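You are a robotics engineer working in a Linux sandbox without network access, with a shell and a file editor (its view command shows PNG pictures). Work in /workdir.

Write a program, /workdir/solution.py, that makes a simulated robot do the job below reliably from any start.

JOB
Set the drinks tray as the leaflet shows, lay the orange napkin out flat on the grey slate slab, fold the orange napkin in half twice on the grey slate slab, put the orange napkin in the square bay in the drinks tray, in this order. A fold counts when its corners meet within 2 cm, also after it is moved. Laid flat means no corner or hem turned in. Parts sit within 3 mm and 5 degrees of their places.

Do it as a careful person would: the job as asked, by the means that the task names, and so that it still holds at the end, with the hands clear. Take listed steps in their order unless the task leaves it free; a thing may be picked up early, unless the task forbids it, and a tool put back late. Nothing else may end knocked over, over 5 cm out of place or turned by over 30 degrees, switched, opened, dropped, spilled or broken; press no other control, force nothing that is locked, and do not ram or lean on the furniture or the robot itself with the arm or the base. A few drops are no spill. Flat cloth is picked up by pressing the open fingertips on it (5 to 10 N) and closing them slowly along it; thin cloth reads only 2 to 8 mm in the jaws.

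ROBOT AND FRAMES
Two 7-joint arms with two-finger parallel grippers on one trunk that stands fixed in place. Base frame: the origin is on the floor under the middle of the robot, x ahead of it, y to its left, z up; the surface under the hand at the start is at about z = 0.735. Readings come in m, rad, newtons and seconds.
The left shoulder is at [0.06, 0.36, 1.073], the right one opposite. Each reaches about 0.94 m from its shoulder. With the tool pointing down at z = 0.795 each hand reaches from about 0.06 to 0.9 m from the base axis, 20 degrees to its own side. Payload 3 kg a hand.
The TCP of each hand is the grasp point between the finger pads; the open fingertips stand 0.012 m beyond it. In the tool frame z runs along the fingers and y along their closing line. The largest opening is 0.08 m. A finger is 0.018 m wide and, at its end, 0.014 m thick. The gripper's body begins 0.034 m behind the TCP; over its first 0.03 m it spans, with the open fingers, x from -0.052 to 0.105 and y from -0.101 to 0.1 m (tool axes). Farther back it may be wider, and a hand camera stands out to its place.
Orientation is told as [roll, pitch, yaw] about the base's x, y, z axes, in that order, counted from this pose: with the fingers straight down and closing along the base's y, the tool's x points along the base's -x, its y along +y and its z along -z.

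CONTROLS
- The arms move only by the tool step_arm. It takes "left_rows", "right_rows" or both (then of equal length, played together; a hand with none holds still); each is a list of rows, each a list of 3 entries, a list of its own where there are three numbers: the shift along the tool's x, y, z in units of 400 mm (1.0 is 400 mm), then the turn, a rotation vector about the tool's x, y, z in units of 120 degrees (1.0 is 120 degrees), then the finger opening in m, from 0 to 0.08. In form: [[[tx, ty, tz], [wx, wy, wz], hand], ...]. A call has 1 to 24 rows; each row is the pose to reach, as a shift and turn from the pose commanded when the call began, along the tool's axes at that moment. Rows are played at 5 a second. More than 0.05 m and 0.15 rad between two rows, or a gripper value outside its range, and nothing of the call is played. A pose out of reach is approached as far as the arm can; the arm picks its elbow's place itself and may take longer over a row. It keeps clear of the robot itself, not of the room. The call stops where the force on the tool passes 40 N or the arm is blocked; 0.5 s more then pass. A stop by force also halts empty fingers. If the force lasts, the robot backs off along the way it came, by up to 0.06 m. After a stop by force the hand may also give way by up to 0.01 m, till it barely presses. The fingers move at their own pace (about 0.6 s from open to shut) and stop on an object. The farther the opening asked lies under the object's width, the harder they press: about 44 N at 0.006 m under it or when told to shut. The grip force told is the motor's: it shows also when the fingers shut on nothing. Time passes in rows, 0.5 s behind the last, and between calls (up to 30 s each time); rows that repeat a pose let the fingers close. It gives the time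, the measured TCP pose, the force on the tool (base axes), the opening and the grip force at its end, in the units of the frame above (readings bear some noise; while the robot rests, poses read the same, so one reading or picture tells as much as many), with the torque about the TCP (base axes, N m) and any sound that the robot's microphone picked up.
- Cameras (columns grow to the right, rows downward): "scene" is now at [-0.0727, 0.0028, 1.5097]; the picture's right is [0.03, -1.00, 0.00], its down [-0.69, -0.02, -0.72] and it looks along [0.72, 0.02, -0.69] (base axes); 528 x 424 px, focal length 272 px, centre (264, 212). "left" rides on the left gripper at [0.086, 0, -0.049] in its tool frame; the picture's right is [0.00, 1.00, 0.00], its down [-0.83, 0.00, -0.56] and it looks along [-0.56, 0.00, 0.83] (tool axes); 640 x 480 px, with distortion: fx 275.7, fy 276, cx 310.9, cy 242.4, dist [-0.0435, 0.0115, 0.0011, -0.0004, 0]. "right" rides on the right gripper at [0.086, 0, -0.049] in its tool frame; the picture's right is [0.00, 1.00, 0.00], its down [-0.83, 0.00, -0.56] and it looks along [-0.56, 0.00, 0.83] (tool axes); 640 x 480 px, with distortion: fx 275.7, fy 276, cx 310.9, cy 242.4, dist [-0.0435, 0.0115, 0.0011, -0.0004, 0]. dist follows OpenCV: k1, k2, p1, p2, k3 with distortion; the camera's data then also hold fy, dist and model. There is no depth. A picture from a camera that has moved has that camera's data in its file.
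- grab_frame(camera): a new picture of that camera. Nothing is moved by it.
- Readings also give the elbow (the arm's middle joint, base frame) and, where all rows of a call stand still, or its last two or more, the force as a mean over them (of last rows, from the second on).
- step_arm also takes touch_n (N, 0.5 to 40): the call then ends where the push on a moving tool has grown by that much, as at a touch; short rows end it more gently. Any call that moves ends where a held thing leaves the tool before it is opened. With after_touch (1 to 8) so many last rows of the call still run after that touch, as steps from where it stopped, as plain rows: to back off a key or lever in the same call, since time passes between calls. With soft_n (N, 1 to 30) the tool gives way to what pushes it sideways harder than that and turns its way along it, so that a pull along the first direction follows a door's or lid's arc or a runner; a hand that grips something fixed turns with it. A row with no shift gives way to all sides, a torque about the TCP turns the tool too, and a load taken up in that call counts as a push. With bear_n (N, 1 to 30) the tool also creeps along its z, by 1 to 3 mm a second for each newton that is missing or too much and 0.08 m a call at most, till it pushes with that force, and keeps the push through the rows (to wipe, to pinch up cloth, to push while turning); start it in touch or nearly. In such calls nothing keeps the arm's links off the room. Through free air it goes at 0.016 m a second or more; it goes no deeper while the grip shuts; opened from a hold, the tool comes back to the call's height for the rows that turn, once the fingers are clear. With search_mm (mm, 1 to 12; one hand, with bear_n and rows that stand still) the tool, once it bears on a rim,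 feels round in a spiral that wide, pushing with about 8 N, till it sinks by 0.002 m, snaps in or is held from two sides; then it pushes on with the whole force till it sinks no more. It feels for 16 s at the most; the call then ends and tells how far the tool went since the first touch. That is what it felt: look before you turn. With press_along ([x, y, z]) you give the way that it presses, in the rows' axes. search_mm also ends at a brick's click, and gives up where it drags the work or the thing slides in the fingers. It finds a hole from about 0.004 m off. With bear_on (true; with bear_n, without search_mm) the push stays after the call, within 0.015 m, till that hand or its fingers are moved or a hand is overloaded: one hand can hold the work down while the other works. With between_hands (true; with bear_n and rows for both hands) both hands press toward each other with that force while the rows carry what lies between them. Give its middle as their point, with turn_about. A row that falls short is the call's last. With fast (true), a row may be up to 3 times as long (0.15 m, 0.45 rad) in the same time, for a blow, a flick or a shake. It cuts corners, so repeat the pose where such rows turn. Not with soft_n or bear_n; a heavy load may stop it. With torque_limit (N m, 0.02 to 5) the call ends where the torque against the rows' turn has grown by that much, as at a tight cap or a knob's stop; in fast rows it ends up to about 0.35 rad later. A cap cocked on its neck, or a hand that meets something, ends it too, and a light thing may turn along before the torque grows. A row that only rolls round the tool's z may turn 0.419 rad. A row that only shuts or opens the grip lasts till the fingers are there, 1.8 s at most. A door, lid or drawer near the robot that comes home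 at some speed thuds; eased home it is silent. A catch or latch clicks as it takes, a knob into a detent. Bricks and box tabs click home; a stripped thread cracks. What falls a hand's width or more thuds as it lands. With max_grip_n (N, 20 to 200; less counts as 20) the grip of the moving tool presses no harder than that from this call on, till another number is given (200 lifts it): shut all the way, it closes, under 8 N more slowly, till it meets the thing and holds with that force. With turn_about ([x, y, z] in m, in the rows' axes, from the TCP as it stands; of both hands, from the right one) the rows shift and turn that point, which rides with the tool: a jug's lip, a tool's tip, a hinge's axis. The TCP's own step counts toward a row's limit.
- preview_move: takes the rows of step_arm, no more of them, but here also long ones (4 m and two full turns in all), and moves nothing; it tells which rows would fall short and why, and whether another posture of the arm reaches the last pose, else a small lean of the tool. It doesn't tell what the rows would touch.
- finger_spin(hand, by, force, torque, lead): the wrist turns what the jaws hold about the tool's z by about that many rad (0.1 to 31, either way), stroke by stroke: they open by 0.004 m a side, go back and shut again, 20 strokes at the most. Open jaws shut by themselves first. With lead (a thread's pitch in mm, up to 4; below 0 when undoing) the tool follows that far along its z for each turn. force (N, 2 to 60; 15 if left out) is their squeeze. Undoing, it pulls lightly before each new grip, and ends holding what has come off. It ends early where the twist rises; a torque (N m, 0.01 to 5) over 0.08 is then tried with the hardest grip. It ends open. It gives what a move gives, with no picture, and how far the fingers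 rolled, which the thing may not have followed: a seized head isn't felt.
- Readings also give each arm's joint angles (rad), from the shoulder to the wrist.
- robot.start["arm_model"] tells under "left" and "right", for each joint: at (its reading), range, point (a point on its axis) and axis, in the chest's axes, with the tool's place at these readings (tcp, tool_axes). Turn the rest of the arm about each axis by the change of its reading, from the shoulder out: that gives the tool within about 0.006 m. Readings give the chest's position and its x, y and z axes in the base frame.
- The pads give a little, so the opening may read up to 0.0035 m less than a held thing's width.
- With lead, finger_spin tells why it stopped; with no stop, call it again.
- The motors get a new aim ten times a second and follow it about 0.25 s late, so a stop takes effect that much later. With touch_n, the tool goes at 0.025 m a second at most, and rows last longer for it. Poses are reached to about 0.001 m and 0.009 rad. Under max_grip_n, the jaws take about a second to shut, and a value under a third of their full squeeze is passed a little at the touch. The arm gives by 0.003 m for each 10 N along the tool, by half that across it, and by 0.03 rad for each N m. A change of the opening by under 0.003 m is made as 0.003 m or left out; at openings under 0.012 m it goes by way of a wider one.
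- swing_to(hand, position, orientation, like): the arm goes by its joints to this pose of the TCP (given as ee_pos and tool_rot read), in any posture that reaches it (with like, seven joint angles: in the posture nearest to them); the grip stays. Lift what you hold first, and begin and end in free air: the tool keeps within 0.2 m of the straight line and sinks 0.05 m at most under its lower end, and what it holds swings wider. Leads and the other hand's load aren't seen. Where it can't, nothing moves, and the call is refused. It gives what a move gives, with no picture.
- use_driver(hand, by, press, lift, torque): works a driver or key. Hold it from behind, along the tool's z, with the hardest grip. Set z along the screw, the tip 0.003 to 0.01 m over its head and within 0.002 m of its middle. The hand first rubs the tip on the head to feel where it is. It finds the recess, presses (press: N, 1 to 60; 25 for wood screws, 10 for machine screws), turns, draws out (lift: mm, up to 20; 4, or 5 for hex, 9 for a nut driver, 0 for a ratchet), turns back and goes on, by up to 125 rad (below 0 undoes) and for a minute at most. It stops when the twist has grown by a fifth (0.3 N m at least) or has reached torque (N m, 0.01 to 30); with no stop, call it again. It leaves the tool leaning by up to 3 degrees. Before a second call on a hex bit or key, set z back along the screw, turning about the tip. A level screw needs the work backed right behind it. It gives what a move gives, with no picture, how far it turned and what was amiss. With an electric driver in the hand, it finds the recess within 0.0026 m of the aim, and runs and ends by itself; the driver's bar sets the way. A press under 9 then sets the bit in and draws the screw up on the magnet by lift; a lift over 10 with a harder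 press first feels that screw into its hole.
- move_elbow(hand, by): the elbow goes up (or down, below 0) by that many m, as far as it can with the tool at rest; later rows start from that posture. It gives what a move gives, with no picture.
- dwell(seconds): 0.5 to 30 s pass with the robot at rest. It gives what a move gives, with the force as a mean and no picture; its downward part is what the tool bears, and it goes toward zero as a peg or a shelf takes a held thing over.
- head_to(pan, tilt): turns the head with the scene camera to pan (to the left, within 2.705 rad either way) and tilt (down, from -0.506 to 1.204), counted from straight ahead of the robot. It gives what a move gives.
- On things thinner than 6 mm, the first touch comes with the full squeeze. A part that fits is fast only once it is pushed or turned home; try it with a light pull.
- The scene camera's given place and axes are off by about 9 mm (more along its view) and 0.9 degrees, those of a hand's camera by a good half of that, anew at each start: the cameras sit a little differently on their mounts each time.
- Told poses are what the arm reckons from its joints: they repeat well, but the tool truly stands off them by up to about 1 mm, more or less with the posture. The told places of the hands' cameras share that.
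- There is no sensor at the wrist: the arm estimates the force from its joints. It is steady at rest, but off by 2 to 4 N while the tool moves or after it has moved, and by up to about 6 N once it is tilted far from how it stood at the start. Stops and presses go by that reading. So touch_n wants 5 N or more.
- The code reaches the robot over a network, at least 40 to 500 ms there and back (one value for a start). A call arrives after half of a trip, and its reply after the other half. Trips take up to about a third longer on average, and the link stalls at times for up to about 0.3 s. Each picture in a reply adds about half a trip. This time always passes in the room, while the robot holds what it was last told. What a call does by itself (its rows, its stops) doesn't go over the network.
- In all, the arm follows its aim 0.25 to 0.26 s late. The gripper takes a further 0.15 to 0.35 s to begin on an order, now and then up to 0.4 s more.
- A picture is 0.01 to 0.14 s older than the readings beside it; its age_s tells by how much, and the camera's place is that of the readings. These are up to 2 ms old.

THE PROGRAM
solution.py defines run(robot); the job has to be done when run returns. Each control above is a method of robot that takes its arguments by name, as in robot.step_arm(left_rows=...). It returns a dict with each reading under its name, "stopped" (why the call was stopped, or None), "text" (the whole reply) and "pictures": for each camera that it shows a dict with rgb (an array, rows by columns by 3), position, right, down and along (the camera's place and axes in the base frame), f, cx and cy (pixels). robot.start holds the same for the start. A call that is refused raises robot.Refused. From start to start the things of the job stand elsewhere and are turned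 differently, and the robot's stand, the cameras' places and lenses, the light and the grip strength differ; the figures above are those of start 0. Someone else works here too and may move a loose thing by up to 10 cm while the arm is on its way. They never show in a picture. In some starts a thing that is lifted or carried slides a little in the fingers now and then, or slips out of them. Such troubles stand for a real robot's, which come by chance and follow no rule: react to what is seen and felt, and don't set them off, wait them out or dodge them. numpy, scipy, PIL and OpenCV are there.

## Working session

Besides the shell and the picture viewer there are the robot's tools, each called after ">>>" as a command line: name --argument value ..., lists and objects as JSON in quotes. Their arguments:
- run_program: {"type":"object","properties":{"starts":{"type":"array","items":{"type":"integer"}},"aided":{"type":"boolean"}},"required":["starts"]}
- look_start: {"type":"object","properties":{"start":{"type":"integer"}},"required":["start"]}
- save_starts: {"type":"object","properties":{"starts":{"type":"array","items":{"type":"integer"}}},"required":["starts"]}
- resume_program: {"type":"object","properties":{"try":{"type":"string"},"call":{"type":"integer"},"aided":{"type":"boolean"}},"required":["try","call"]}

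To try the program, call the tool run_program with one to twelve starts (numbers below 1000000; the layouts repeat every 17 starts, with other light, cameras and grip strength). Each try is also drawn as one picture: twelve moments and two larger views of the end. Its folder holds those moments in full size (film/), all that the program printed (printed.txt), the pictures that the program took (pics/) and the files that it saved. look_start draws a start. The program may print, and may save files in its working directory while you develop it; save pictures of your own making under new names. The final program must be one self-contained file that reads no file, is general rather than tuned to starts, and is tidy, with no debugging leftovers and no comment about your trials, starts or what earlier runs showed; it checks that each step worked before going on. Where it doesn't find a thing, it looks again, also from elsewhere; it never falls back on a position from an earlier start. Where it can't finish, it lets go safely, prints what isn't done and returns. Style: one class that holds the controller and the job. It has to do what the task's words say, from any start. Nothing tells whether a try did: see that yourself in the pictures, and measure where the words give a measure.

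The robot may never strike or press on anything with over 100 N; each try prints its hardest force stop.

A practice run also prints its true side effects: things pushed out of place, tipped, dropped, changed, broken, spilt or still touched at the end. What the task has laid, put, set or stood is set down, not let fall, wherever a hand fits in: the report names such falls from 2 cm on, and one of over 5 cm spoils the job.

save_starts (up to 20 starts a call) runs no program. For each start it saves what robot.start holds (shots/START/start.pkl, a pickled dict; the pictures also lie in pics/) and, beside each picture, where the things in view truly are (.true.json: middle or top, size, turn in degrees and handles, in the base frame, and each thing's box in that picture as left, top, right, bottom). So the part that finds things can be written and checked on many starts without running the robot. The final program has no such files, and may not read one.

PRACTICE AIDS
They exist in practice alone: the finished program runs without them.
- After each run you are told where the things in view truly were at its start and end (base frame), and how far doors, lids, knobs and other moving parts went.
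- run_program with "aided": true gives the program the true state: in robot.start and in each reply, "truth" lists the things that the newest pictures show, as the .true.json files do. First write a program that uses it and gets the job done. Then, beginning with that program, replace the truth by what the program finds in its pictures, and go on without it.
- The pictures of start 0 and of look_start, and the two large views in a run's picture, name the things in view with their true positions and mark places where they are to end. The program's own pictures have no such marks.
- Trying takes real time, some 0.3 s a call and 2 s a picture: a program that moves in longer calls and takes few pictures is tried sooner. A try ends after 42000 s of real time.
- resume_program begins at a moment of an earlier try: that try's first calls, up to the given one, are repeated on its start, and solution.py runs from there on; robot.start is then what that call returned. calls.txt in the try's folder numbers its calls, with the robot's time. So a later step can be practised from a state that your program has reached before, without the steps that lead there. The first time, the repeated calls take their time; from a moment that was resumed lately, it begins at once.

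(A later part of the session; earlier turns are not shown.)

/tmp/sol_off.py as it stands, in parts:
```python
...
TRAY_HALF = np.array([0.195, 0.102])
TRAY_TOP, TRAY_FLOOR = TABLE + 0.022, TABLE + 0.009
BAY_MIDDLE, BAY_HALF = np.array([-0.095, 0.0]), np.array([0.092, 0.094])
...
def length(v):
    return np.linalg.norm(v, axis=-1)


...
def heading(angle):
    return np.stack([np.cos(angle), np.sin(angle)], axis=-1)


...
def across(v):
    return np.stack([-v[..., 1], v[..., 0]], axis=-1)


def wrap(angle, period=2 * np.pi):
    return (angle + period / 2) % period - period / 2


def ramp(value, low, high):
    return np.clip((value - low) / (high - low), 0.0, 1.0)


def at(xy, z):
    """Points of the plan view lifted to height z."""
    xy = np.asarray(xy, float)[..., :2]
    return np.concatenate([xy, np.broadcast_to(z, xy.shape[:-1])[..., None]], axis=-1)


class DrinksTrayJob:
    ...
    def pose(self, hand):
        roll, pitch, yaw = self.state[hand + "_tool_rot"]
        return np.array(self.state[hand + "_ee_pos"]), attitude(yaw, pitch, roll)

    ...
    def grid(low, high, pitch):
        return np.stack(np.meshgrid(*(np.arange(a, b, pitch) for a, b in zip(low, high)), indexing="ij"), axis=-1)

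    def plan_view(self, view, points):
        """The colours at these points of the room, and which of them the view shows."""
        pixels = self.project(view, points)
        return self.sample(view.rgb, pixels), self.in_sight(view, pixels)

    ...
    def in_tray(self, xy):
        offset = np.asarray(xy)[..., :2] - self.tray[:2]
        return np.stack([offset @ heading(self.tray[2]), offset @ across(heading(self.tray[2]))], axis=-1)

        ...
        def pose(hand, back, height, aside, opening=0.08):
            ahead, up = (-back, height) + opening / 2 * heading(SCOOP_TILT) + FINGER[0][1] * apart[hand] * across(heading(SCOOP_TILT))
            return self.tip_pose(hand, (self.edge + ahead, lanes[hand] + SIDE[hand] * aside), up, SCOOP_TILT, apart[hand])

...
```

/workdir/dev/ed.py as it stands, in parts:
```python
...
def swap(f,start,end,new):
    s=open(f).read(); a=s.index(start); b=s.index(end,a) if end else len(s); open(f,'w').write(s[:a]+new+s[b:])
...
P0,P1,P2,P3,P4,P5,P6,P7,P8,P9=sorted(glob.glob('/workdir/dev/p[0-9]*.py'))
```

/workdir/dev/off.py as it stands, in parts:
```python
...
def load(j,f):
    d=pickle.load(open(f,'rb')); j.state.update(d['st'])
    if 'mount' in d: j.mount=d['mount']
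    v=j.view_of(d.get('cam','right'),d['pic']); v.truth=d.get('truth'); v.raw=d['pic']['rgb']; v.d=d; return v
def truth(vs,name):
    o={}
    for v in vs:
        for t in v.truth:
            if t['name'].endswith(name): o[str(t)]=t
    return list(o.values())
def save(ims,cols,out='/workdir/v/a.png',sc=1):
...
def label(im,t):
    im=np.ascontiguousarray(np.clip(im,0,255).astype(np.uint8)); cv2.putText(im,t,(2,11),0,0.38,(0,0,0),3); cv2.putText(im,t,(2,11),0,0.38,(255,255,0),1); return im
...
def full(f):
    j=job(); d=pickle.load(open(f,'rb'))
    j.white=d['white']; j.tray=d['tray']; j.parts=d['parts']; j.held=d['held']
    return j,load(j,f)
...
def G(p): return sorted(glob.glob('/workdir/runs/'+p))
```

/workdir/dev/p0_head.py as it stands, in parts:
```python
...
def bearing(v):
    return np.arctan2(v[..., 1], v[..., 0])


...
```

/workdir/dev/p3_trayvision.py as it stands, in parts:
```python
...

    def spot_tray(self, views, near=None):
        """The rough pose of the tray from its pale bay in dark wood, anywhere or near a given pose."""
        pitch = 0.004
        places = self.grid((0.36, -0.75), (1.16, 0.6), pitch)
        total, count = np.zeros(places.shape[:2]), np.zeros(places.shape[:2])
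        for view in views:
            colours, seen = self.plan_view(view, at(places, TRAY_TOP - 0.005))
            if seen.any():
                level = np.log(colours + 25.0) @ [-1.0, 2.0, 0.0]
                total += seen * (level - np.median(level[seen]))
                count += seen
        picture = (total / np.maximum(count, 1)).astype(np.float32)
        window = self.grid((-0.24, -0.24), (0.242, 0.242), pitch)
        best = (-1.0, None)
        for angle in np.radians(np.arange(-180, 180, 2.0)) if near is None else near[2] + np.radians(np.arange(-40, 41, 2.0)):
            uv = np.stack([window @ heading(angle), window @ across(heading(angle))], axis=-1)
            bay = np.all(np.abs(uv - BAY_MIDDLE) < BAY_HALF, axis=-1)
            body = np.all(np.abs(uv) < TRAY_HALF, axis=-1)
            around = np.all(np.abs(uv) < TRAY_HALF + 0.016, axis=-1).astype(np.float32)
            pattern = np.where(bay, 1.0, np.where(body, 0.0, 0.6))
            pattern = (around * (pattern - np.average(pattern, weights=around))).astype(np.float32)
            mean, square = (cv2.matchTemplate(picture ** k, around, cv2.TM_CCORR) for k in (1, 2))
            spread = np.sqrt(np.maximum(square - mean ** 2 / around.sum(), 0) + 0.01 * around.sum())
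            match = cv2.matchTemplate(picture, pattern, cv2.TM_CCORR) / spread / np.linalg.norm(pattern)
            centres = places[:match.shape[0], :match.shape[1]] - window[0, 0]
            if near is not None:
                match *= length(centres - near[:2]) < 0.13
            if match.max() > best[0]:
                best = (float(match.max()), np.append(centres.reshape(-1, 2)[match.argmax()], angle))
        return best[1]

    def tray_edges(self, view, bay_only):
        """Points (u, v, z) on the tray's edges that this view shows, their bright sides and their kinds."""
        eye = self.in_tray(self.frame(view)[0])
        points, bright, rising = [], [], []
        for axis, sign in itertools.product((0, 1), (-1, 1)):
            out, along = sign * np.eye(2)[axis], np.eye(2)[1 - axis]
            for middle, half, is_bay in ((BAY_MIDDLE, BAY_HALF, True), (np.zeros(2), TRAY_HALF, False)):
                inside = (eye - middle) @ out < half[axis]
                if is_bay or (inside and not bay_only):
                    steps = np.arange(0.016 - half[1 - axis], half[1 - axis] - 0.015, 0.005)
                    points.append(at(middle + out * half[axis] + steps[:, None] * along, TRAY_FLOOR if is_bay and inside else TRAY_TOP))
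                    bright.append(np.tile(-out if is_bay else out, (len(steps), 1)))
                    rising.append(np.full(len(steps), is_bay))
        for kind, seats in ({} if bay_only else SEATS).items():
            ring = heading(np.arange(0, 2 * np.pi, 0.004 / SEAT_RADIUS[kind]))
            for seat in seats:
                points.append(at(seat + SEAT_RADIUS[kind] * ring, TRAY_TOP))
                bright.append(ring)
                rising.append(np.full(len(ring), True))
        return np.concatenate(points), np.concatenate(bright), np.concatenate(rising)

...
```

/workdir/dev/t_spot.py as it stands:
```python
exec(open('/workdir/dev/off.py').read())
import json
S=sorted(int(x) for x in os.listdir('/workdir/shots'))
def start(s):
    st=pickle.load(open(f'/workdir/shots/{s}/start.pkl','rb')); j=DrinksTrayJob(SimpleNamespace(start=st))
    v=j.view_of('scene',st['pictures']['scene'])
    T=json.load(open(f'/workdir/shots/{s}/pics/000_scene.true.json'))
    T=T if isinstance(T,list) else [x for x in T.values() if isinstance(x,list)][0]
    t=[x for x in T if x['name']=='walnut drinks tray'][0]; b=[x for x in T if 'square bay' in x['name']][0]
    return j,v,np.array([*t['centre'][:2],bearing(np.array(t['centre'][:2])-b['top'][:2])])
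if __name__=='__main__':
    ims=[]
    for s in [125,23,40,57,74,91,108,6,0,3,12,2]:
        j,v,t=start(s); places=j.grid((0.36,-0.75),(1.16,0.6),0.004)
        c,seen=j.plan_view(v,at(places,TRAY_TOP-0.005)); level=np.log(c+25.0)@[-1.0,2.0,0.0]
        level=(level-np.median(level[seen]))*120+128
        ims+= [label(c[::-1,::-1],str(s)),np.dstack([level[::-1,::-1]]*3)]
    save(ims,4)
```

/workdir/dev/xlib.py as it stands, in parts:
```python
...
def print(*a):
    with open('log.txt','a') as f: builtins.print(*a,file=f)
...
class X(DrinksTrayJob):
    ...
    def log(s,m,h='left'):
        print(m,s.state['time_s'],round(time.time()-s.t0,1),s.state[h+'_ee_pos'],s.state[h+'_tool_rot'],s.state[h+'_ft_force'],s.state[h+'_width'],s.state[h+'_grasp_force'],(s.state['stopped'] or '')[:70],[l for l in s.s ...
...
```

View /workdir/v/a.png

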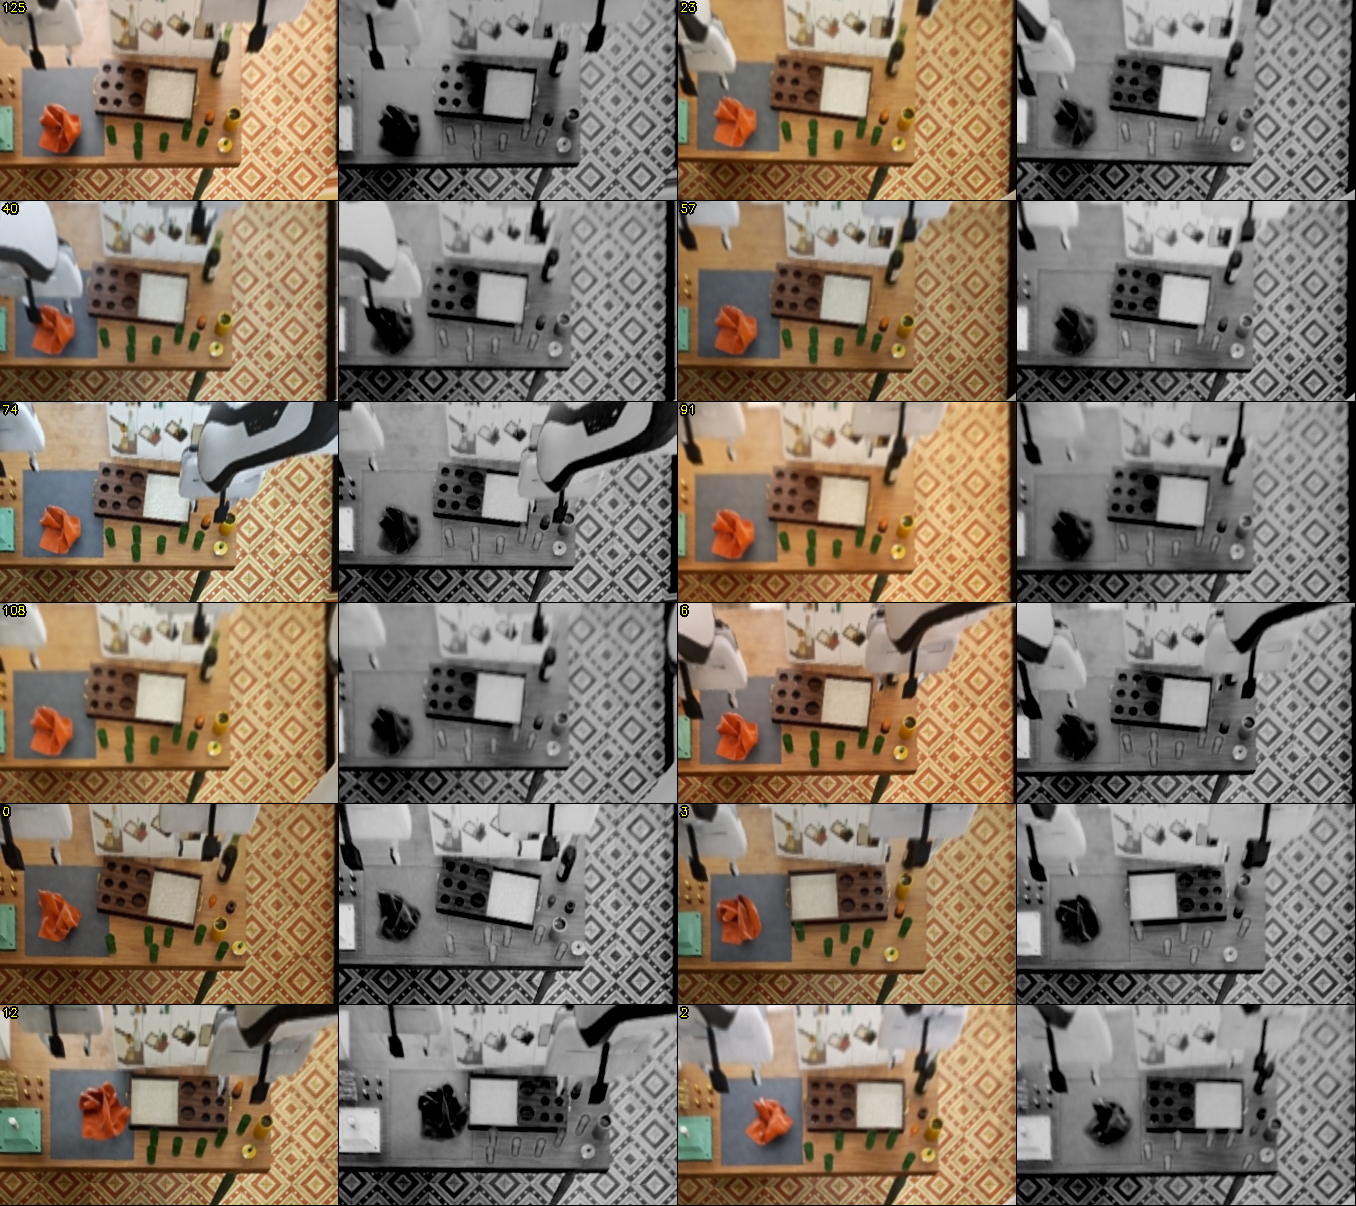

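```bash
cd /workdir; cat > /tmp/a.py <<'E'
__name__='x'
exec(open('/workdir/dev/t_spot.py').read())
mix={'2g-r':[-1,2,0],'g':[0,1,0],'r':[1,0,0],'b':[0,0,1],'r+g':[1,1,0]}
pitch=0.004
for s in S:
    j,v,t=start(s); places=j.grid((0.36,-0.75),(1.16,0.6),pitch)
    c,seen=j.plan_view(v,at(places,TRAY_TOP-0.005))
    window = j.grid((-0.24, -0.24), (0.242, 0.242), pitch)
    pics={k:(seen*((l:=np.log(c+25.0)@np.array(m,float))-np.median(l[seen]))).astype(np.float32) for k,m in mix.items()}
    res={}
    for angle in np.radians(np.arange(-180,180,4.0)):
        uv = np.stack([window @ heading(angle), window @ across(heading(angle))], axis=-1)
        bay = np.all(np.abs(uv - BAY_MIDDLE) < BAY_HALF, axis=-1)
        body = np.all(np.abs(uv) < TRAY_HALF, axis=-1)
        around = np.all(np.abs(uv) < TRAY_HALF + 0.016, axis=-1).astype(np.float32)
        pattern = np.where(bay, 1.0, np.where(body, 0.0, 0.6))
        pattern = (around * (pattern - np.average(pattern, weights=around))).astype(np.float32)
        M={}
        for k,picture in pics.items():
            mean, square = (cv2.matchTemplate(picture ** q, around, cv2.TM_CCORR) for q in (1, 2))
            spread = np.sqrt(np.maximum(square - mean ** 2 / around.sum(), 0) + 0.01 * around.sum())
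            M[k]=cv2.matchTemplate(picture, pattern, cv2.TM_CCORR) / spread / np.linalg.norm(pattern)
        M['min']=np.minimum(M['2g-r'],M['r']); M['minrb']=np.minimum(M['b'],M['r'])
        centres = places[:M['r'].shape[0], :M['r'].shape[1]] - window[0, 0]
        ok=(length(centres-t[:2])<0.05)&(abs(wrap(angle-t[2]))<0.3)
        far=(length(centres-t[:2])>0.09)|(abs(wrap(angle-t[2]))>0.7)
        for k,m in M.items():
            r=res.setdefault(k,[-1,-1]); r[0]=max(r[0],m[ok].max(initial=-1)); r[1]=max(r[1],m[far].max(initial=-1))
    print(s,' '.join(f'{k}:{a:.2f}/{a-b:+.2f}' for k,(a,b) in res.items()))
E
time python3 /tmp/a.py
```

```text
0 2g-r:0.79/+0.08 g:0.77/+0.12 r:0.72/+0.10 b:0.79/+0.06 r+g:0.76/+0.12 min:0.72/+0.11 minrb:0.72/+0.11
1 2g-r:0.83/+0.09 g:0.81/+0.09 r:0.76/+0.06 b:0.82/+0.09 r+g:0.81/+0.05 min:0.76/+0.09 minrb:0.76/+0.09
2 2g-r:0.84/+0.10 g:0.82/+0.11 r:0.76/+0.08 b:0.80/+0.03 r+g:0.81/+0.10 min:0.76/+0.08 minrb:0.76/+0.08
3 2g-r:0.78/+0.09 g:0.76/+0.10 r:0.72/+0.07 b:0.76/+0.10 r+g:0.76/+0.07 min:0.72/+0.11 minrb:0.72/+0.11
4 2g-r:0.79/+0.11 g:0.77/+0.13 r:0.71/+0.08 b:0.77/+0.05 r+g:0.76/+0.07 min:0.71/+0.12 minrb:0.71/+0.14
5 2g-r:0.85/+0.13 g:0.83/+0.12 r:0.78/+0.10 b:0.84/+0.11 r+g:0.82/+0.11 min:0.78/+0.10 minrb:0.78/+0.10
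6 2g-r:0.73/+0.07 g:0.72/+0.09 r:0.68/+0.06 b:0.70/+0.01 r+g:0.71/+0.08 min:0.68/+0.06 minrb:0.68/+0.07
7 2g-r:0.77/+0.11 g:0.75/+0.11 r:0.69/+0.05 b:0.75/+0.10 r+g:0.74/+0.04 min:0.69/+0.11 minrb:0.69/+0.11
8 2g-r:0.78/+0.12 g:0.75/+0.13 r:0.69/+0.08 b:0.78/+0.11 r+g:0.74/+0.11 min:0.69/+0.13 minrb:0.69/+0.13
9 2g-r:0.74/+0.02 g:0.73/+0.02 r:0.70/+0.03 b:0.72/-0.01 r+g:0.73/+0.03 min:0.70/+0.03 minrb:0.70/+0.03
10 2g-r:0.79/+0.15 g:0.78/+0.16 r:0.73/+0.10 b:0.77/+0.05 r+g:0.77/+0.13 min:0.73/+0.14 minrb:0.73/+0.15
11 2g-r:0.85/+0.16 g:0.84/+0.17 r:0.80/+0.14 b:0.84/+0.16 r+g:0.84/+0.14 min:0.80/+0.14 minrb:0.80/+0.16
12 2g-r:0.75/+0.03 g:0.73/+0.09 r:0.68/+0.10 b:0.72/+0.00 r+g:0.72/+0.10 min:0.68/+0.10 minrb:0.68/+0.10
13 2g-r:0.79/+0.14 g:0.77/+0.13 r:0.71/+0.09 b:0.77/+0.07 r+g:0.76/+0.03 min:0.71/+0.10 minrb:0.71/+0.12
14 2g-r:0.79/+0.11 g:0.77/+0.12 r:0.72/+0.06 b:0.78/+0.12 r+g:0.76/+0.10 min:0.72/+0.09 minrb:0.72/+0.12
15 2g-r:0.82/+0.14 g:0.80/+0.14 r:0.77/+0.13 b:0.81/+0.10 r+g:0.80/+0.12 min:0.77/+0.13 minrb:0.77/+0.14
16 2g-r:0.82/+0.12 g:0.80/+0.12 r:0.74/+0.10 b:0.80/+0.10 r+g:0.79/+0.12 min:0.74/+0.12 minrb:0.74/+0.12
23 2g-r:0.83/+0.15 g:0.81/+0.16 r:0.76/+0.11 b:0.81/+0.11 r+g:0.81/+0.13 min:0.76/+0.12 minrb:0.76/+0.14
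40 2g-r:0.77/+0.08 g:0.76/+0.11 r:0.73/+0.10 b:0.73/+0.02 r+g:0.77/+0.11 min:0.73/+0.11 minrb:0.73/+0.11
57 2g-r:0.83/+0.12 g:0.81/+0.12 r:0.76/+0.11 b:0.81/+0.08 r+g:0.81/+0.11 min:0.76/+0.11 minrb:0.76/+0.11
74 2g-r:0.72/+0.07 g:0.70/+0.07 r:0.66/+0.00 b:0.69/+0.06 r+g:0.70/+0.01 min:0.66/+0.05 minrb:0.66/+0.06
91 2g-r:0.78/+0.10 g:0.76/+0.10 r:0.71/+0.08 b:0.74/+0.01 r+g:0.76/+0.09 min:0.71/+0.08 minrb:0.71/+0.09
108 2g-r:0.81/+0.09 g:0.79/+0.10 r:0.74/+0.08 b:0.78/+0.00 r+g:0.79/+0.10 min:0.74/+0.10 minrb:0.74/+0.11
115 2g-r:0.76/+0.10 g:0.74/+0.11 r:0.69/+0.07 b:0.74/+0.07 r+g:0.73/+0.02 min:0.69/+0.09 minrb:0.69/+0.12
116 2g-r:0.82/+0.12 g:0.80/+0.13 r:0.74/+0.07 b:0.80/+0.12 r+g:0.79/+0.10 min:0.74/+0.11 minrb:0.74/+0.13
118 2g-r:0.79/+0.14 g:0.77/+0.14 r:0.71/+0.14 b:0.79/+0.13 r+g:0.75/+0.14 min:0.71/+0.14 minrb:0.71/+0.14
119 2g-r:0.84/+0.10 g:0.80/+0.09 r:0.73/+0.06 b:0.82/+0.08 r+g:0.78/+0.07 min:0.73/+0.06 minrb:0.73/+0.06
120 2g-r:0.80/+0.09 g:0.78/+0.10 r:0.73/+0.05 b:0.80/+0.10 r+g:0.77/+0.06 min:0.73/+0.11 minrb:0.73/+0.11
121 2g-r:0.84/+0.13 g:0.82/+0.12 r:0.77/+0.09 b:0.82/+0.11 r+g:0.81/+0.11 min:0.77/+0.09 minrb:0.77/+0.09
122 2g-r:0.79/+0.11 g:0.78/+0.11 r:0.74/+0.08 b:0.76/+0.08 r+g:0.78/+0.11 min:0.74/+0.11 minrb:0.74/+0.14
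123 2g-r:0.76/+0.07 g:0.74/+0.10 r:0.69/+0.11 b:0.74/+0.01 r+g:0.73/+0.06 min:0.69/+0.12 minrb:0.69/+0.12
124 2g-r:0.80/+0.09 g:0.78/+0.09 r:0.73/+0.08 b:0.80/+0.08 r+g:0.77/+0.09 min:0.73/+0.08 minrb:0.73/+0.08
125 2g-r:0.63/-0.04 g:0.63/-0.00 r:0.62/+0.01 b:0.58/-0.10 r+g:0.63/+0.01 min:0.62/+0.01 minrb:0.58/-0.02
126 2g-r:0.76/+0.12 g:0.74/+0.11 r:0.69/+0.09 b:0.76/+0.09 r+g:0.73/+0.08 min:0.69/+0.09 minrb:0.69/+0.09
127 2g-r:0.81/+0.08 g:0.79/+0.08 r:0.74/+0.09 b:0.80/+0.09 r+g:0.78/+0.08 min:0.74/+0.09 minrb:0.74/+0.09
128 2g-r:0.76/+0.07 g:0.73/+0.07 r:0.69/+0.06 b:0.74/+0.08 r+g:0.73/+0.06 min:0.69/+0.06 minrb:0.69/+0.06
129 2g-r:0.77/+0.10 g:0.75/+0.13 r:0.71/+0.02 b:0.74/+0.02 r+g:0.75/+0.05 min:0.71/+0.12 minrb:0.71/+0.12
real	0m46.675s
user	0m46.770s
sys	0m0.036s
```

```bash
cd /workdir; cat > /tmp/a.py <<'E'
__name__='x'
exec(open('/workdir/dev/t_spot.py').read())
pitch=0.004
R={}
for s in S:
    j,v,t=start(s); places=j.grid((0.36,-0.75),(1.16,0.6),pitch)
    c,seen=j.plan_view(v,at(places,TRAY_TOP-0.005))
    window = j.grid((-0.24, -0.24), (0.242, 0.242), pitch)
    l=np.log(c+25.0)@np.array([-1,2,0.]); base=(seen*(l-np.median(l[seen]))).astype(np.float32)
    hp=lambda a,sg: a-cv2.GaussianBlur(a,(0,0),sg) if sg else a
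    pics={'raw':(base,0),'h3':(hp(base,3),3),'h6':(hp(base,6),6),'t3':(np.tanh(5*hp(base,3)),3),'t6':(np.tanh(4*hp(base,6)),6),'t10':(np.tanh(3*hp(base,10)),10)}
    res={}
    for angle in np.radians(np.arange(-180,180,3.0)):
        uv = np.stack([window @ heading(angle), window @ across(heading(angle))], axis=-1)
        bay = np.all(np.abs(uv - BAY_MIDDLE) < BAY_HALF, axis=-1)
        body = np.all(np.abs(uv) < TRAY_HALF, axis=-1)
        around = np.all(np.abs(uv) < TRAY_HALF + 0.016, axis=-1).astype(np.float32)
        pat0 = np.where(bay, 1.0, np.where(body, 0.0, 0.6)).astype(np.float32)
        M={}
        for k,(picture,sg) in pics.items():
            pattern=hp(pat0,sg)
            pattern = (around * (pattern - np.average(pattern, weights=around))).astype(np.float32)
            mean, square = (cv2.matchTemplate(picture ** q, around, cv2.TM_CCORR) for q in (1, 2))
            spread = np.sqrt(np.maximum(square - mean ** 2 / around.sum(), 0) + 0.01 * around.sum())
            M[k]=cv2.matchTemplate(picture, pattern, cv2.TM_CCORR) / spread / np.linalg.norm(pattern)
        M['r+t3']=M['raw']+M['t3']; M['r+t6']=M['raw']+M['t6']
        centres = places[:M['raw'].shape[0], :M['raw'].shape[1]] - window[0, 0]
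        ok=(length(centres-t[:2])<0.05)&(abs(wrap(angle-t[2]))<0.3)
        far=(length(centres-t[:2])>0.09)|(abs(wrap(angle-t[2]))>0.7)
        for k,m in M.items():
            r=res.setdefault(k,[-1,-1]); r[0]=max(r[0],m[ok].max(initial=-1)); r[1]=max(r[1],m[far].max(initial=-1))
    for k,(a,b) in res.items(): R.setdefault(k,[]).append((round(float(a/b),2),s))
for k,r in R.items(): print(k,sorted(r)[:6],np.median([x[0] for x in r]))
E
time python3 /tmp/a.py
```

```text
raw [(0.95, 125), (1.04, 9), (1.05, 12), (1.1, 123), (1.11, 40), (1.11, 74)] 1.15
h3 [(0.79, 12), (0.83, 126), (0.87, 123), (0.87, 125), (0.89, 4), (0.91, 13)] 0.99
h6 [(0.83, 12), (0.86, 126), (0.89, 123), (0.91, 125), (0.92, 13), (0.94, 2)] 1.03
t3 [(0.75, 12), (0.76, 123), (0.76, 126), (0.77, 129), (0.78, 13), (0.8, 125)] 0.92
t6 [(0.83, 12), (0.83, 126), (0.85, 123), (0.85, 125), (0.86, 13), (0.86, 115)] 0.98
t10 [(0.87, 125), (0.91, 12), (0.94, 126), (0.95, 13), (0.95, 123), (0.97, 115)] 1.06
r+t3 [(0.91, 125), (0.98, 12), (1.01, 129), (1.02, 123), (1.03, 6), (1.03, 91)] 1.16
r+t6 [(0.93, 125), (0.99, 12), (1.02, 129), (1.03, 123), (1.05, 2), (1.05, 91)] 1.16
real	1m30.382s
user	1m29.707s
sys	0m0.140s
```

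```bash
cd /workdir; cat > /tmp/a.py <<'E'
__name__='x'
exec(open('/workdir/dev/t_spot.py').read())
pitch=0.004
R={}
for s in S:
    j,v,t=start(s); places=j.grid((0.36,-0.75),(1.16,0.6),pitch)
    c,seen=j.plan_view(v,at(places,TRAY_TOP-0.005))
    window = j.grid((-0.24, -0.24), (0.242, 0.242), pitch)
    l=np.log(c+25.0); l=l-np.median(l[seen],axis=0)
    r,g,b=np.moveaxis(l,-1,0)
    j.tray=t; uv=j.in_tray(places); bay=np.all(np.abs(uv-BAY_MIDDLE)<BAY_HALF-.02,axis=-1); body=np.all(np.abs(uv-(0.1,0))<.08,axis=-1)
    if s in(0,3,12,125,91,57,74,123): print(s,np.median(l[bay],axis=0),np.percentile(l[body],[25,50,75],axis=0).round(2).tolist(),np.median(c[seen],axis=0))
    pale=(seen*ramp(np.minimum(g+0.1,b-0.15),0.1,0.3)).astype(np.float32)
    dark=(seen*ramp(-np.maximum(r,b+0.15),0.05,0.25)).astype(np.float32)
    res={}
    for angle in np.radians(np.arange(-180,180,3.0)):
        uv = np.stack([window @ heading(angle), window @ across(heading(angle))], axis=-1)
        bay = np.all(np.abs(uv - BAY_MIDDLE) < BAY_HALF, axis=-1)
        body = np.all(np.abs(uv) < TRAY_HALF, axis=-1)
        around = np.all(np.abs(uv) < TRAY_HALF + 0.016, axis=-1)
        m=lambda p,k: cv2.matchTemplate(p,(k/k.sum()).astype(np.float32),cv2.TM_CCORR)
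        P=m(pale,bay); D=m(dark,body&~bay); Q=m(pale,around&~bay); E=m(dark,bay)
        M={'pd':P*D,'pq':(P-Q).clip(0)*D,'pqe':(P-Q).clip(0)*(D-E)}
        centres = places[:P.shape[0], :P.shape[1]] - window[0, 0]
        ok=(length(centres-t[:2])<0.03)&(abs(wrap(angle-t[2]))<0.15)
        far=(length(centres-t[:2])>0.09)|(abs(wrap(angle-t[2]))>0.7)
        for k,m in M.items():
            r=res.setdefault(k,[-1,-1]); r[0]=max(r[0],m[ok].max(initial=-1)); r[1]=max(r[1],m[far].max(initial=-1))
    for k,(a,b) in res.items(): R.setdefault(k,[]).append((round(float(a/b),2),s,round(float(a),2)))
for k,r in R.items(): print(k,sorted(r)[:6],np.median([x[0] for x in r]))
E
time python3 /tmp/a.py
```

```text
0 [0.201  0.4529 0.6705] [[-0.71, -0.75, -0.65], [-0.51, -0.57, -0.5], [-0.44, -0.48, -0.41]] [141.7081  99.9223  65.7962]
3 [0.173  0.3569 0.5387] [[-0.83, -0.88, -0.76], [-0.55, -0.61, -0.53], [-0.45, -0.5, -0.41]] [148.7733 115.2145  83.2453]
12 [0.2613 0.3901 0.5114] [[-0.75, -0.82, -0.74], [-0.46, -0.55, -0.5], [-0.37, -0.46, -0.4]] [137.8337 114.9968  88.3389]
57 [0.2392 0.4748 0.6866] [[-0.77, -0.82, -0.75], [-0.47, -0.5, -0.42], [-0.37, -0.4, -0.3]] [145.0603 108.4204  77.6024]
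74 [0.2444 0.4194 0.5645] [[-0.78, -0.83, -0.75], [-0.42, -0.48, -0.41], [-0.31, -0.33, -0.24]] [160.1429 135.8148 112.2587]
91 [0.139  0.329  0.4922] [[-0.78, -0.89, -0.86], [-0.5, -0.58, -0.53], [-0.37, -0.42, -0.34]] [191.3615 140.2404  98.5763]
123 [0.1771 0.3647 0.5401] [[-0.84, -0.91, -0.9], [-0.56, -0.63, -0.59], [-0.44, -0.51, -0.45]] [176.9354 132.736   93.9802]
125 [0.1376 0.2399 0.2995] [[-0.72, -0.82, -0.84], [-0.38, -0.4, -0.33], [-0.18, -0.15, -0.04]] [175.0511 142.9638 117.0277]
pd [(0.01, 122, 0.0), (0.12, 9, 0.04), (0.41, 125, 0.1), (1.14, 129, 0.32), (1.17, 108, 0.69), (1.21, 1, 0.77)] 1.43
pq [(0.01, 122, 0.0), (0.09, 9, 0.03), (0.48, 125, 0.1), (1.17, 108, 0.69), (1.25, 40, 0.57), (1.3, 129, 0.32)] 1.67
pqe [(0.01, 122, 0.0), (0.08, 9, 0.02), (0.45, 125, 0.09), (1.16, 108, 0.68), (1.25, 40, 0.55), (1.32, 91, 0.58)] 1.84
real	0m26.007s
user	0m25.993s
sys	0m0.063s
```

```bash
cd /workdir; cat > /tmp/a.py <<'E'
__name__='x'
exec(open('/workdir/dev/t_spot.py').read())
pitch=0.004
R={}; ims=[]
for s in S:
    j,v,t=start(s); places=j.grid((0.36,-0.75),(1.16,0.6),pitch)
    c,seen=j.plan_view(v,at(places,TRAY_TOP-0.005))
    if s in (122,9,125,129): ims.append(label(c[::-1,::-1],str(s)))
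    window = j.grid((-0.24, -0.24), (0.242, 0.242), pitch)
    l=np.log(c+25.0); l=(seen[...,None]*(l-np.median(l[seen],axis=0))).astype(np.float32)
    r,g,b=(np.ascontiguousarray(x) for x in np.moveaxis(l,-1,0))
    res={}
    for angle in np.radians(np.arange(-180,180,3.0)):
        uv = np.stack([window @ heading(angle), window @ across(heading(angle))], axis=-1)
        off=uv-BAY_MIDDLE
        bay = np.all(np.abs(off) < BAY_HALF, axis=-1)
        body = np.all(np.abs(uv) < TRAY_HALF, axis=-1)
        around = np.all(np.abs(uv) < TRAY_HALF + 0.016, axis=-1)
        m=lambda p,k: cv2.matchTemplate(p,(k/k.sum()).astype(np.float32),cv2.TM_CCORR)
        deck=body&~bay&(uv[...,0]>0)
        sides=[body&~bay&(sg*off[...,a]>BAY_HALF[a])&(np.abs(off[...,1-a])<BAY_HALF[1-a]) for a in (0,1) for sg in (-1,1)]
        M={}
        for nm,p in (('g',g),('r',r),('rg',(r+g)/2)):
            B=m(p,bay); C=np.sort([B-m(p,k) for k in sides],axis=0).clip(0)
            D=(m(p,around&~body)-m(p,deck)).clip(0)
            M[nm+'0']=C[0]; M[nm+'prod']=C.prod(axis=0)**.25; M[nm+'pD']=(C.prod(axis=0)*D)**.2; M[nm+'0D']=(C[0]*D)**.5; M[nm+'01D']=(C[0]*C[1]*D*(B-m(p,deck)).clip(0))**.25
        centres = places[:B.shape[0], :B.shape[1]] - window[0, 0]
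        ok=(length(centres-t[:2])<0.03)&(abs(wrap(angle-t[2]))<0.15)
        far=(length(centres-t[:2])>0.09)|(abs(wrap(angle-t[2]))>0.7)
        for k,m in M.items():
            q=res.setdefault(k,[-1,-1]); q[0]=max(q[0],m[ok].max(initial=-1)); q[1]=max(q[1],m[far].max(initial=-1))
    for k,(a,b) in res.items(): R.setdefault(k,[]).append((round(float(a/b),2),s))
for k,r in R.items(): print(k,sorted(r)[:6],np.median([x[0] for x in r]))
save(ims,2,sc=2)
E
time python3 /tmp/a.py
```

```text
g0 [(0.54, 115), (0.88, 126), (0.89, 74), (0.97, 57), (0.98, 14), (0.98, 127)] 1.06
gprod [(0.83, 115), (0.93, 126), (0.94, 74), (1.04, 12), (1.08, 8), (1.09, 1)] 1.14
gpD [(1.28, 115), (1.34, 126), (1.36, 12), (1.37, 123), (1.52, 2), (1.57, 4)] 2.01
g0D [(1.01, 126), (1.03, 115), (1.06, 12), (1.18, 123), (1.35, 125), (1.38, 7)] 1.76
g01D [(1.18, 126), (1.19, 12), (1.29, 115), (1.34, 123), (1.46, 125), (1.55, 10)] 1.81
r0 [(0.55, 115), (0.9, 14), (0.93, 74), (0.98, 108), (0.99, 126), (1.0, 15)] 1.08
rprod [(0.84, 115), (0.93, 126), (0.96, 74), (0.99, 116), (1.03, 16), (1.04, 1)] 1.16
rpD [(1.1, 123), (1.25, 126), (1.29, 4), (1.3, 115), (1.34, 12), (1.39, 13)] 1.69
r0D [(0.91, 115), (0.96, 123), (0.99, 126), (1.11, 4), (1.12, 15), (1.18, 12)] 1.47
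r01D [(1.14, 126), (1.19, 123), (1.29, 115), (1.34, 4), (1.34, 12), (1.38, 8)] 1.63
rg0 [(0.55, 115), (0.9, 74), (0.93, 126), (0.95, 14), (0.97, 57), (0.97, 108)] 1.08
rgprod [(0.83, 115), (0.93, 126), (0.95, 74), (1.05, 116), (1.06, 1), (1.06, 16)] 1.16
rgpD [(1.21, 123), (1.29, 115), (1.39, 126), (1.4, 4), (1.46, 12), (1.55, 0)] 1.81
rg0D [(0.97, 115), (1.09, 123), (1.09, 126), (1.22, 12), (1.33, 4), (1.36, 10)] 1.66
rg01D [(1.24, 126), (1.28, 123), (1.29, 115), (1.46, 12), (1.5, 4), (1.53, 10)] 1.76
real	1m56.764s
user	1m56.018s
sys	0m0.102s
```

View /workdir/v/a.png

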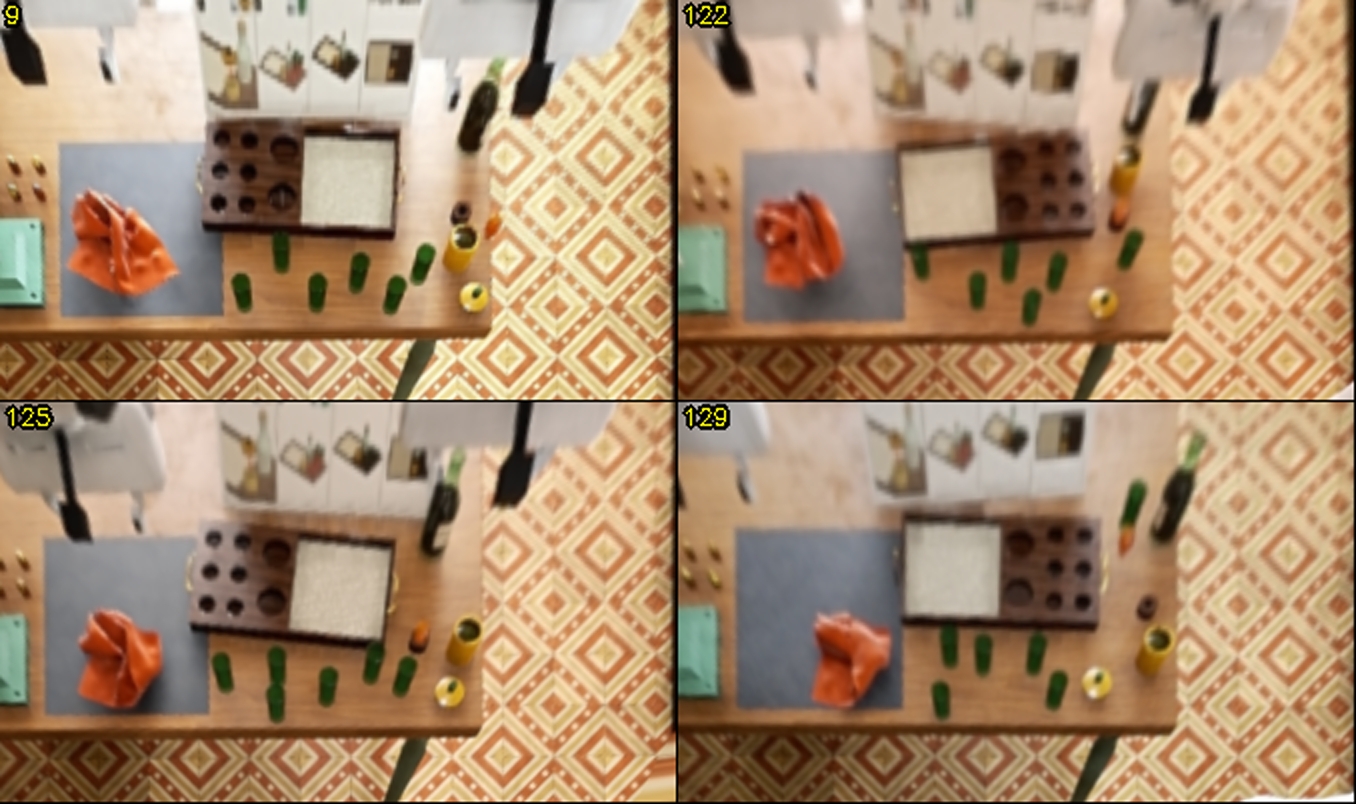

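```bash
cd /workdir; cat dev/ed.py; cp dev/p3_trayvision.py /tmp/p3_old.py; cat > /tmp/e.py <<'E'
exec(open('/workdir/dev/ed.py').read())
swap(P3,'    def spot_tray(','    def tray_edges(','''    def spot_tray(self, views, near=None):
        """The rough pose of the tray from its pale bay with dark wood all round, anywhere or near a given pose."""
        pitch = 0.004
        places = self.grid((0.36, -0.75), (1.16, 0.6), pitch)
        total, count = np.zeros(places.shape[:2]), np.zeros(places.shape[:2])
        for view in views:
            colours, seen = self.plan_view(view, at(places, TRAY_TOP - 0.005))
            total += seen * np.log(colours[..., 1] + 25.0)
            count += seen
        picture = np.where(count > 0, total / np.maximum(count, 1), total.sum() / count.sum()).astype(np.float32)
        window = self.grid((-0.24, -0.24), (0.242, 0.242), pitch)
        best = (-1.0, None)
        for angle in np.radians(np.arange(-180, 180, 2.0)) if near is None else near[2] + np.radians(np.arange(-40, 41, 2.0)):
            uv = np.stack([window @ heading(angle), window @ across(heading(angle))], axis=-1)
            beside, beyond = np.abs(uv - BAY_MIDDLE) < BAY_HALF, np.max(np.abs(uv) - TRAY_HALF, axis=-1)
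            sides = [(beyond < 0) & beside[..., 1 - k] & (sign * (uv - BAY_MIDDLE)[..., k] > BAY_HALF[k]) for k in (0, 1) for sign in (1, -1)]
            lining, table, *wood = (cv2.matchTemplate(picture, (mask / mask.sum()).astype(np.float32), cv2.TM_CCORR)
                                    for mask in (beside.all(axis=-1), np.abs(beyond - 0.008) < 0.008, *sides))
            match = np.prod(np.maximum([table - wood[0], *(lining - wood)], 0), axis=0)
            centres = places[:match.shape[0], :match.shape[1]] - window[0, 0]
            if near is not None:
                match *= length(centres - near[:2]) < 0.13
            if match.max() > best[0]:
                best = (float(match.max()), np.append(centres.reshape(-1, 2)[match.argmax()], angle))
        return best[1]

''')
E
python3 /tmp/e.py; cat > /tmp/a.py <<'E'
__name__='x'
exec(open('/workdir/dev/t_spot.py').read())
import time
o=[]
t0=time.time()
for s in S:
    j,v,t=start(s); r=j.spot_tray([v]); o.append((round(1e3*length(r[:2]-t[:2])),round(np.degrees(wrap(r[2]-t[2])))))
print(o,time.time()-t0)
ns={}; exec(open('/workdir/dev/p0_head.py').read()+open('/tmp/p3_old.py').read(),ns); old=ns['DrinksTrayJob'].spot_tray
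for d in G('038_start*')+G('041_start*'):
    fs=[f for f in sorted(glob.glob(d+'/*sv.pkl'))]
    if len(fs)<26 or '125' in d: continue
    out=[]
    for grp,near in ((fs[:7],0),(fs[7:15],0),(fs[-11:-6],1),(fs[-6:],1)):
        j,v=full(grp[-1]); vs=[load(j,f) for f in grp]
        if len({v.camera for v in vs})>1: out.append('mix'); continue
        T=truth(vs,'walnut drinks tray')[0]; b=truth(vs,'square bay in the drinks tray')[0]; t=np.array([*T['centre'][:2],bearing(np.array(T['centre'][:2])-b['top'][:2])])
        out.append(' '.join('%d/%d'%(1e3*length(r[:2]-t[:2]),np.degrees(wrap(r[2]-t[2]))) for r in (old(j,vs,t if near else None),j.spot_tray(vs,t if near else None))))
    print(d[-8:],' | '.join(out))
E
time python3 /tmp/a.py
```

```text
def edit(f,*pairs):
    s=open(f).read()
    for a,b in pairs:
        assert s.count(a)==1,(f,a,s.count(a)); s=s.replace(a,b)
    open(f,'w').write(s)
def swap(f,start,end,new):
    s=open(f).read(); a=s.index(start); b=s.index(end,a) if end else len(s); open(f,'w').write(s[:a]+new+s[b:])
import glob
P0,P1,P2,P3,P4,P5,P6,P7,P8,P9=sorted(glob.glob('/workdir/dev/p[0-9]*.py'))
[(21, 2), (32, -1), (14, 1), (13, -3), (33, 7), (11, 1), (20, 2), (12, -5), (28, -2), (19, 3), (17, -3), (24, -2), (22, -3), (25, 4), (15, -2), (2, -1), (19, -2), (16, 0), (18, 2), (12, 0), (4, 2), (20, 2), (28, 2), (58, -14), (14, -2), (19, -2), (15, 0), (21, -1), (13, 1), (22, 1), (25, -3), (22, 1), (12, 2), (56, 5), (13, -4), (33, 3), (30, 5)] 36.16499066352844Traceback (most recent call last):
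  File "/tmp/a.py", line 9, in <module>
    ns={}; exec(open('/workdir/dev/p0_head.py').read()+open('/tmp/p3_old.py').read(),ns); old=ns['DrinksTrayJob'].spot_tray
                                                                                              ~~^^^^^^^^^^^^^^^^^
KeyError: 'DrinksTrayJob'

real	0m36.457s
user	0m36.587s
sys	0m0.052s
```

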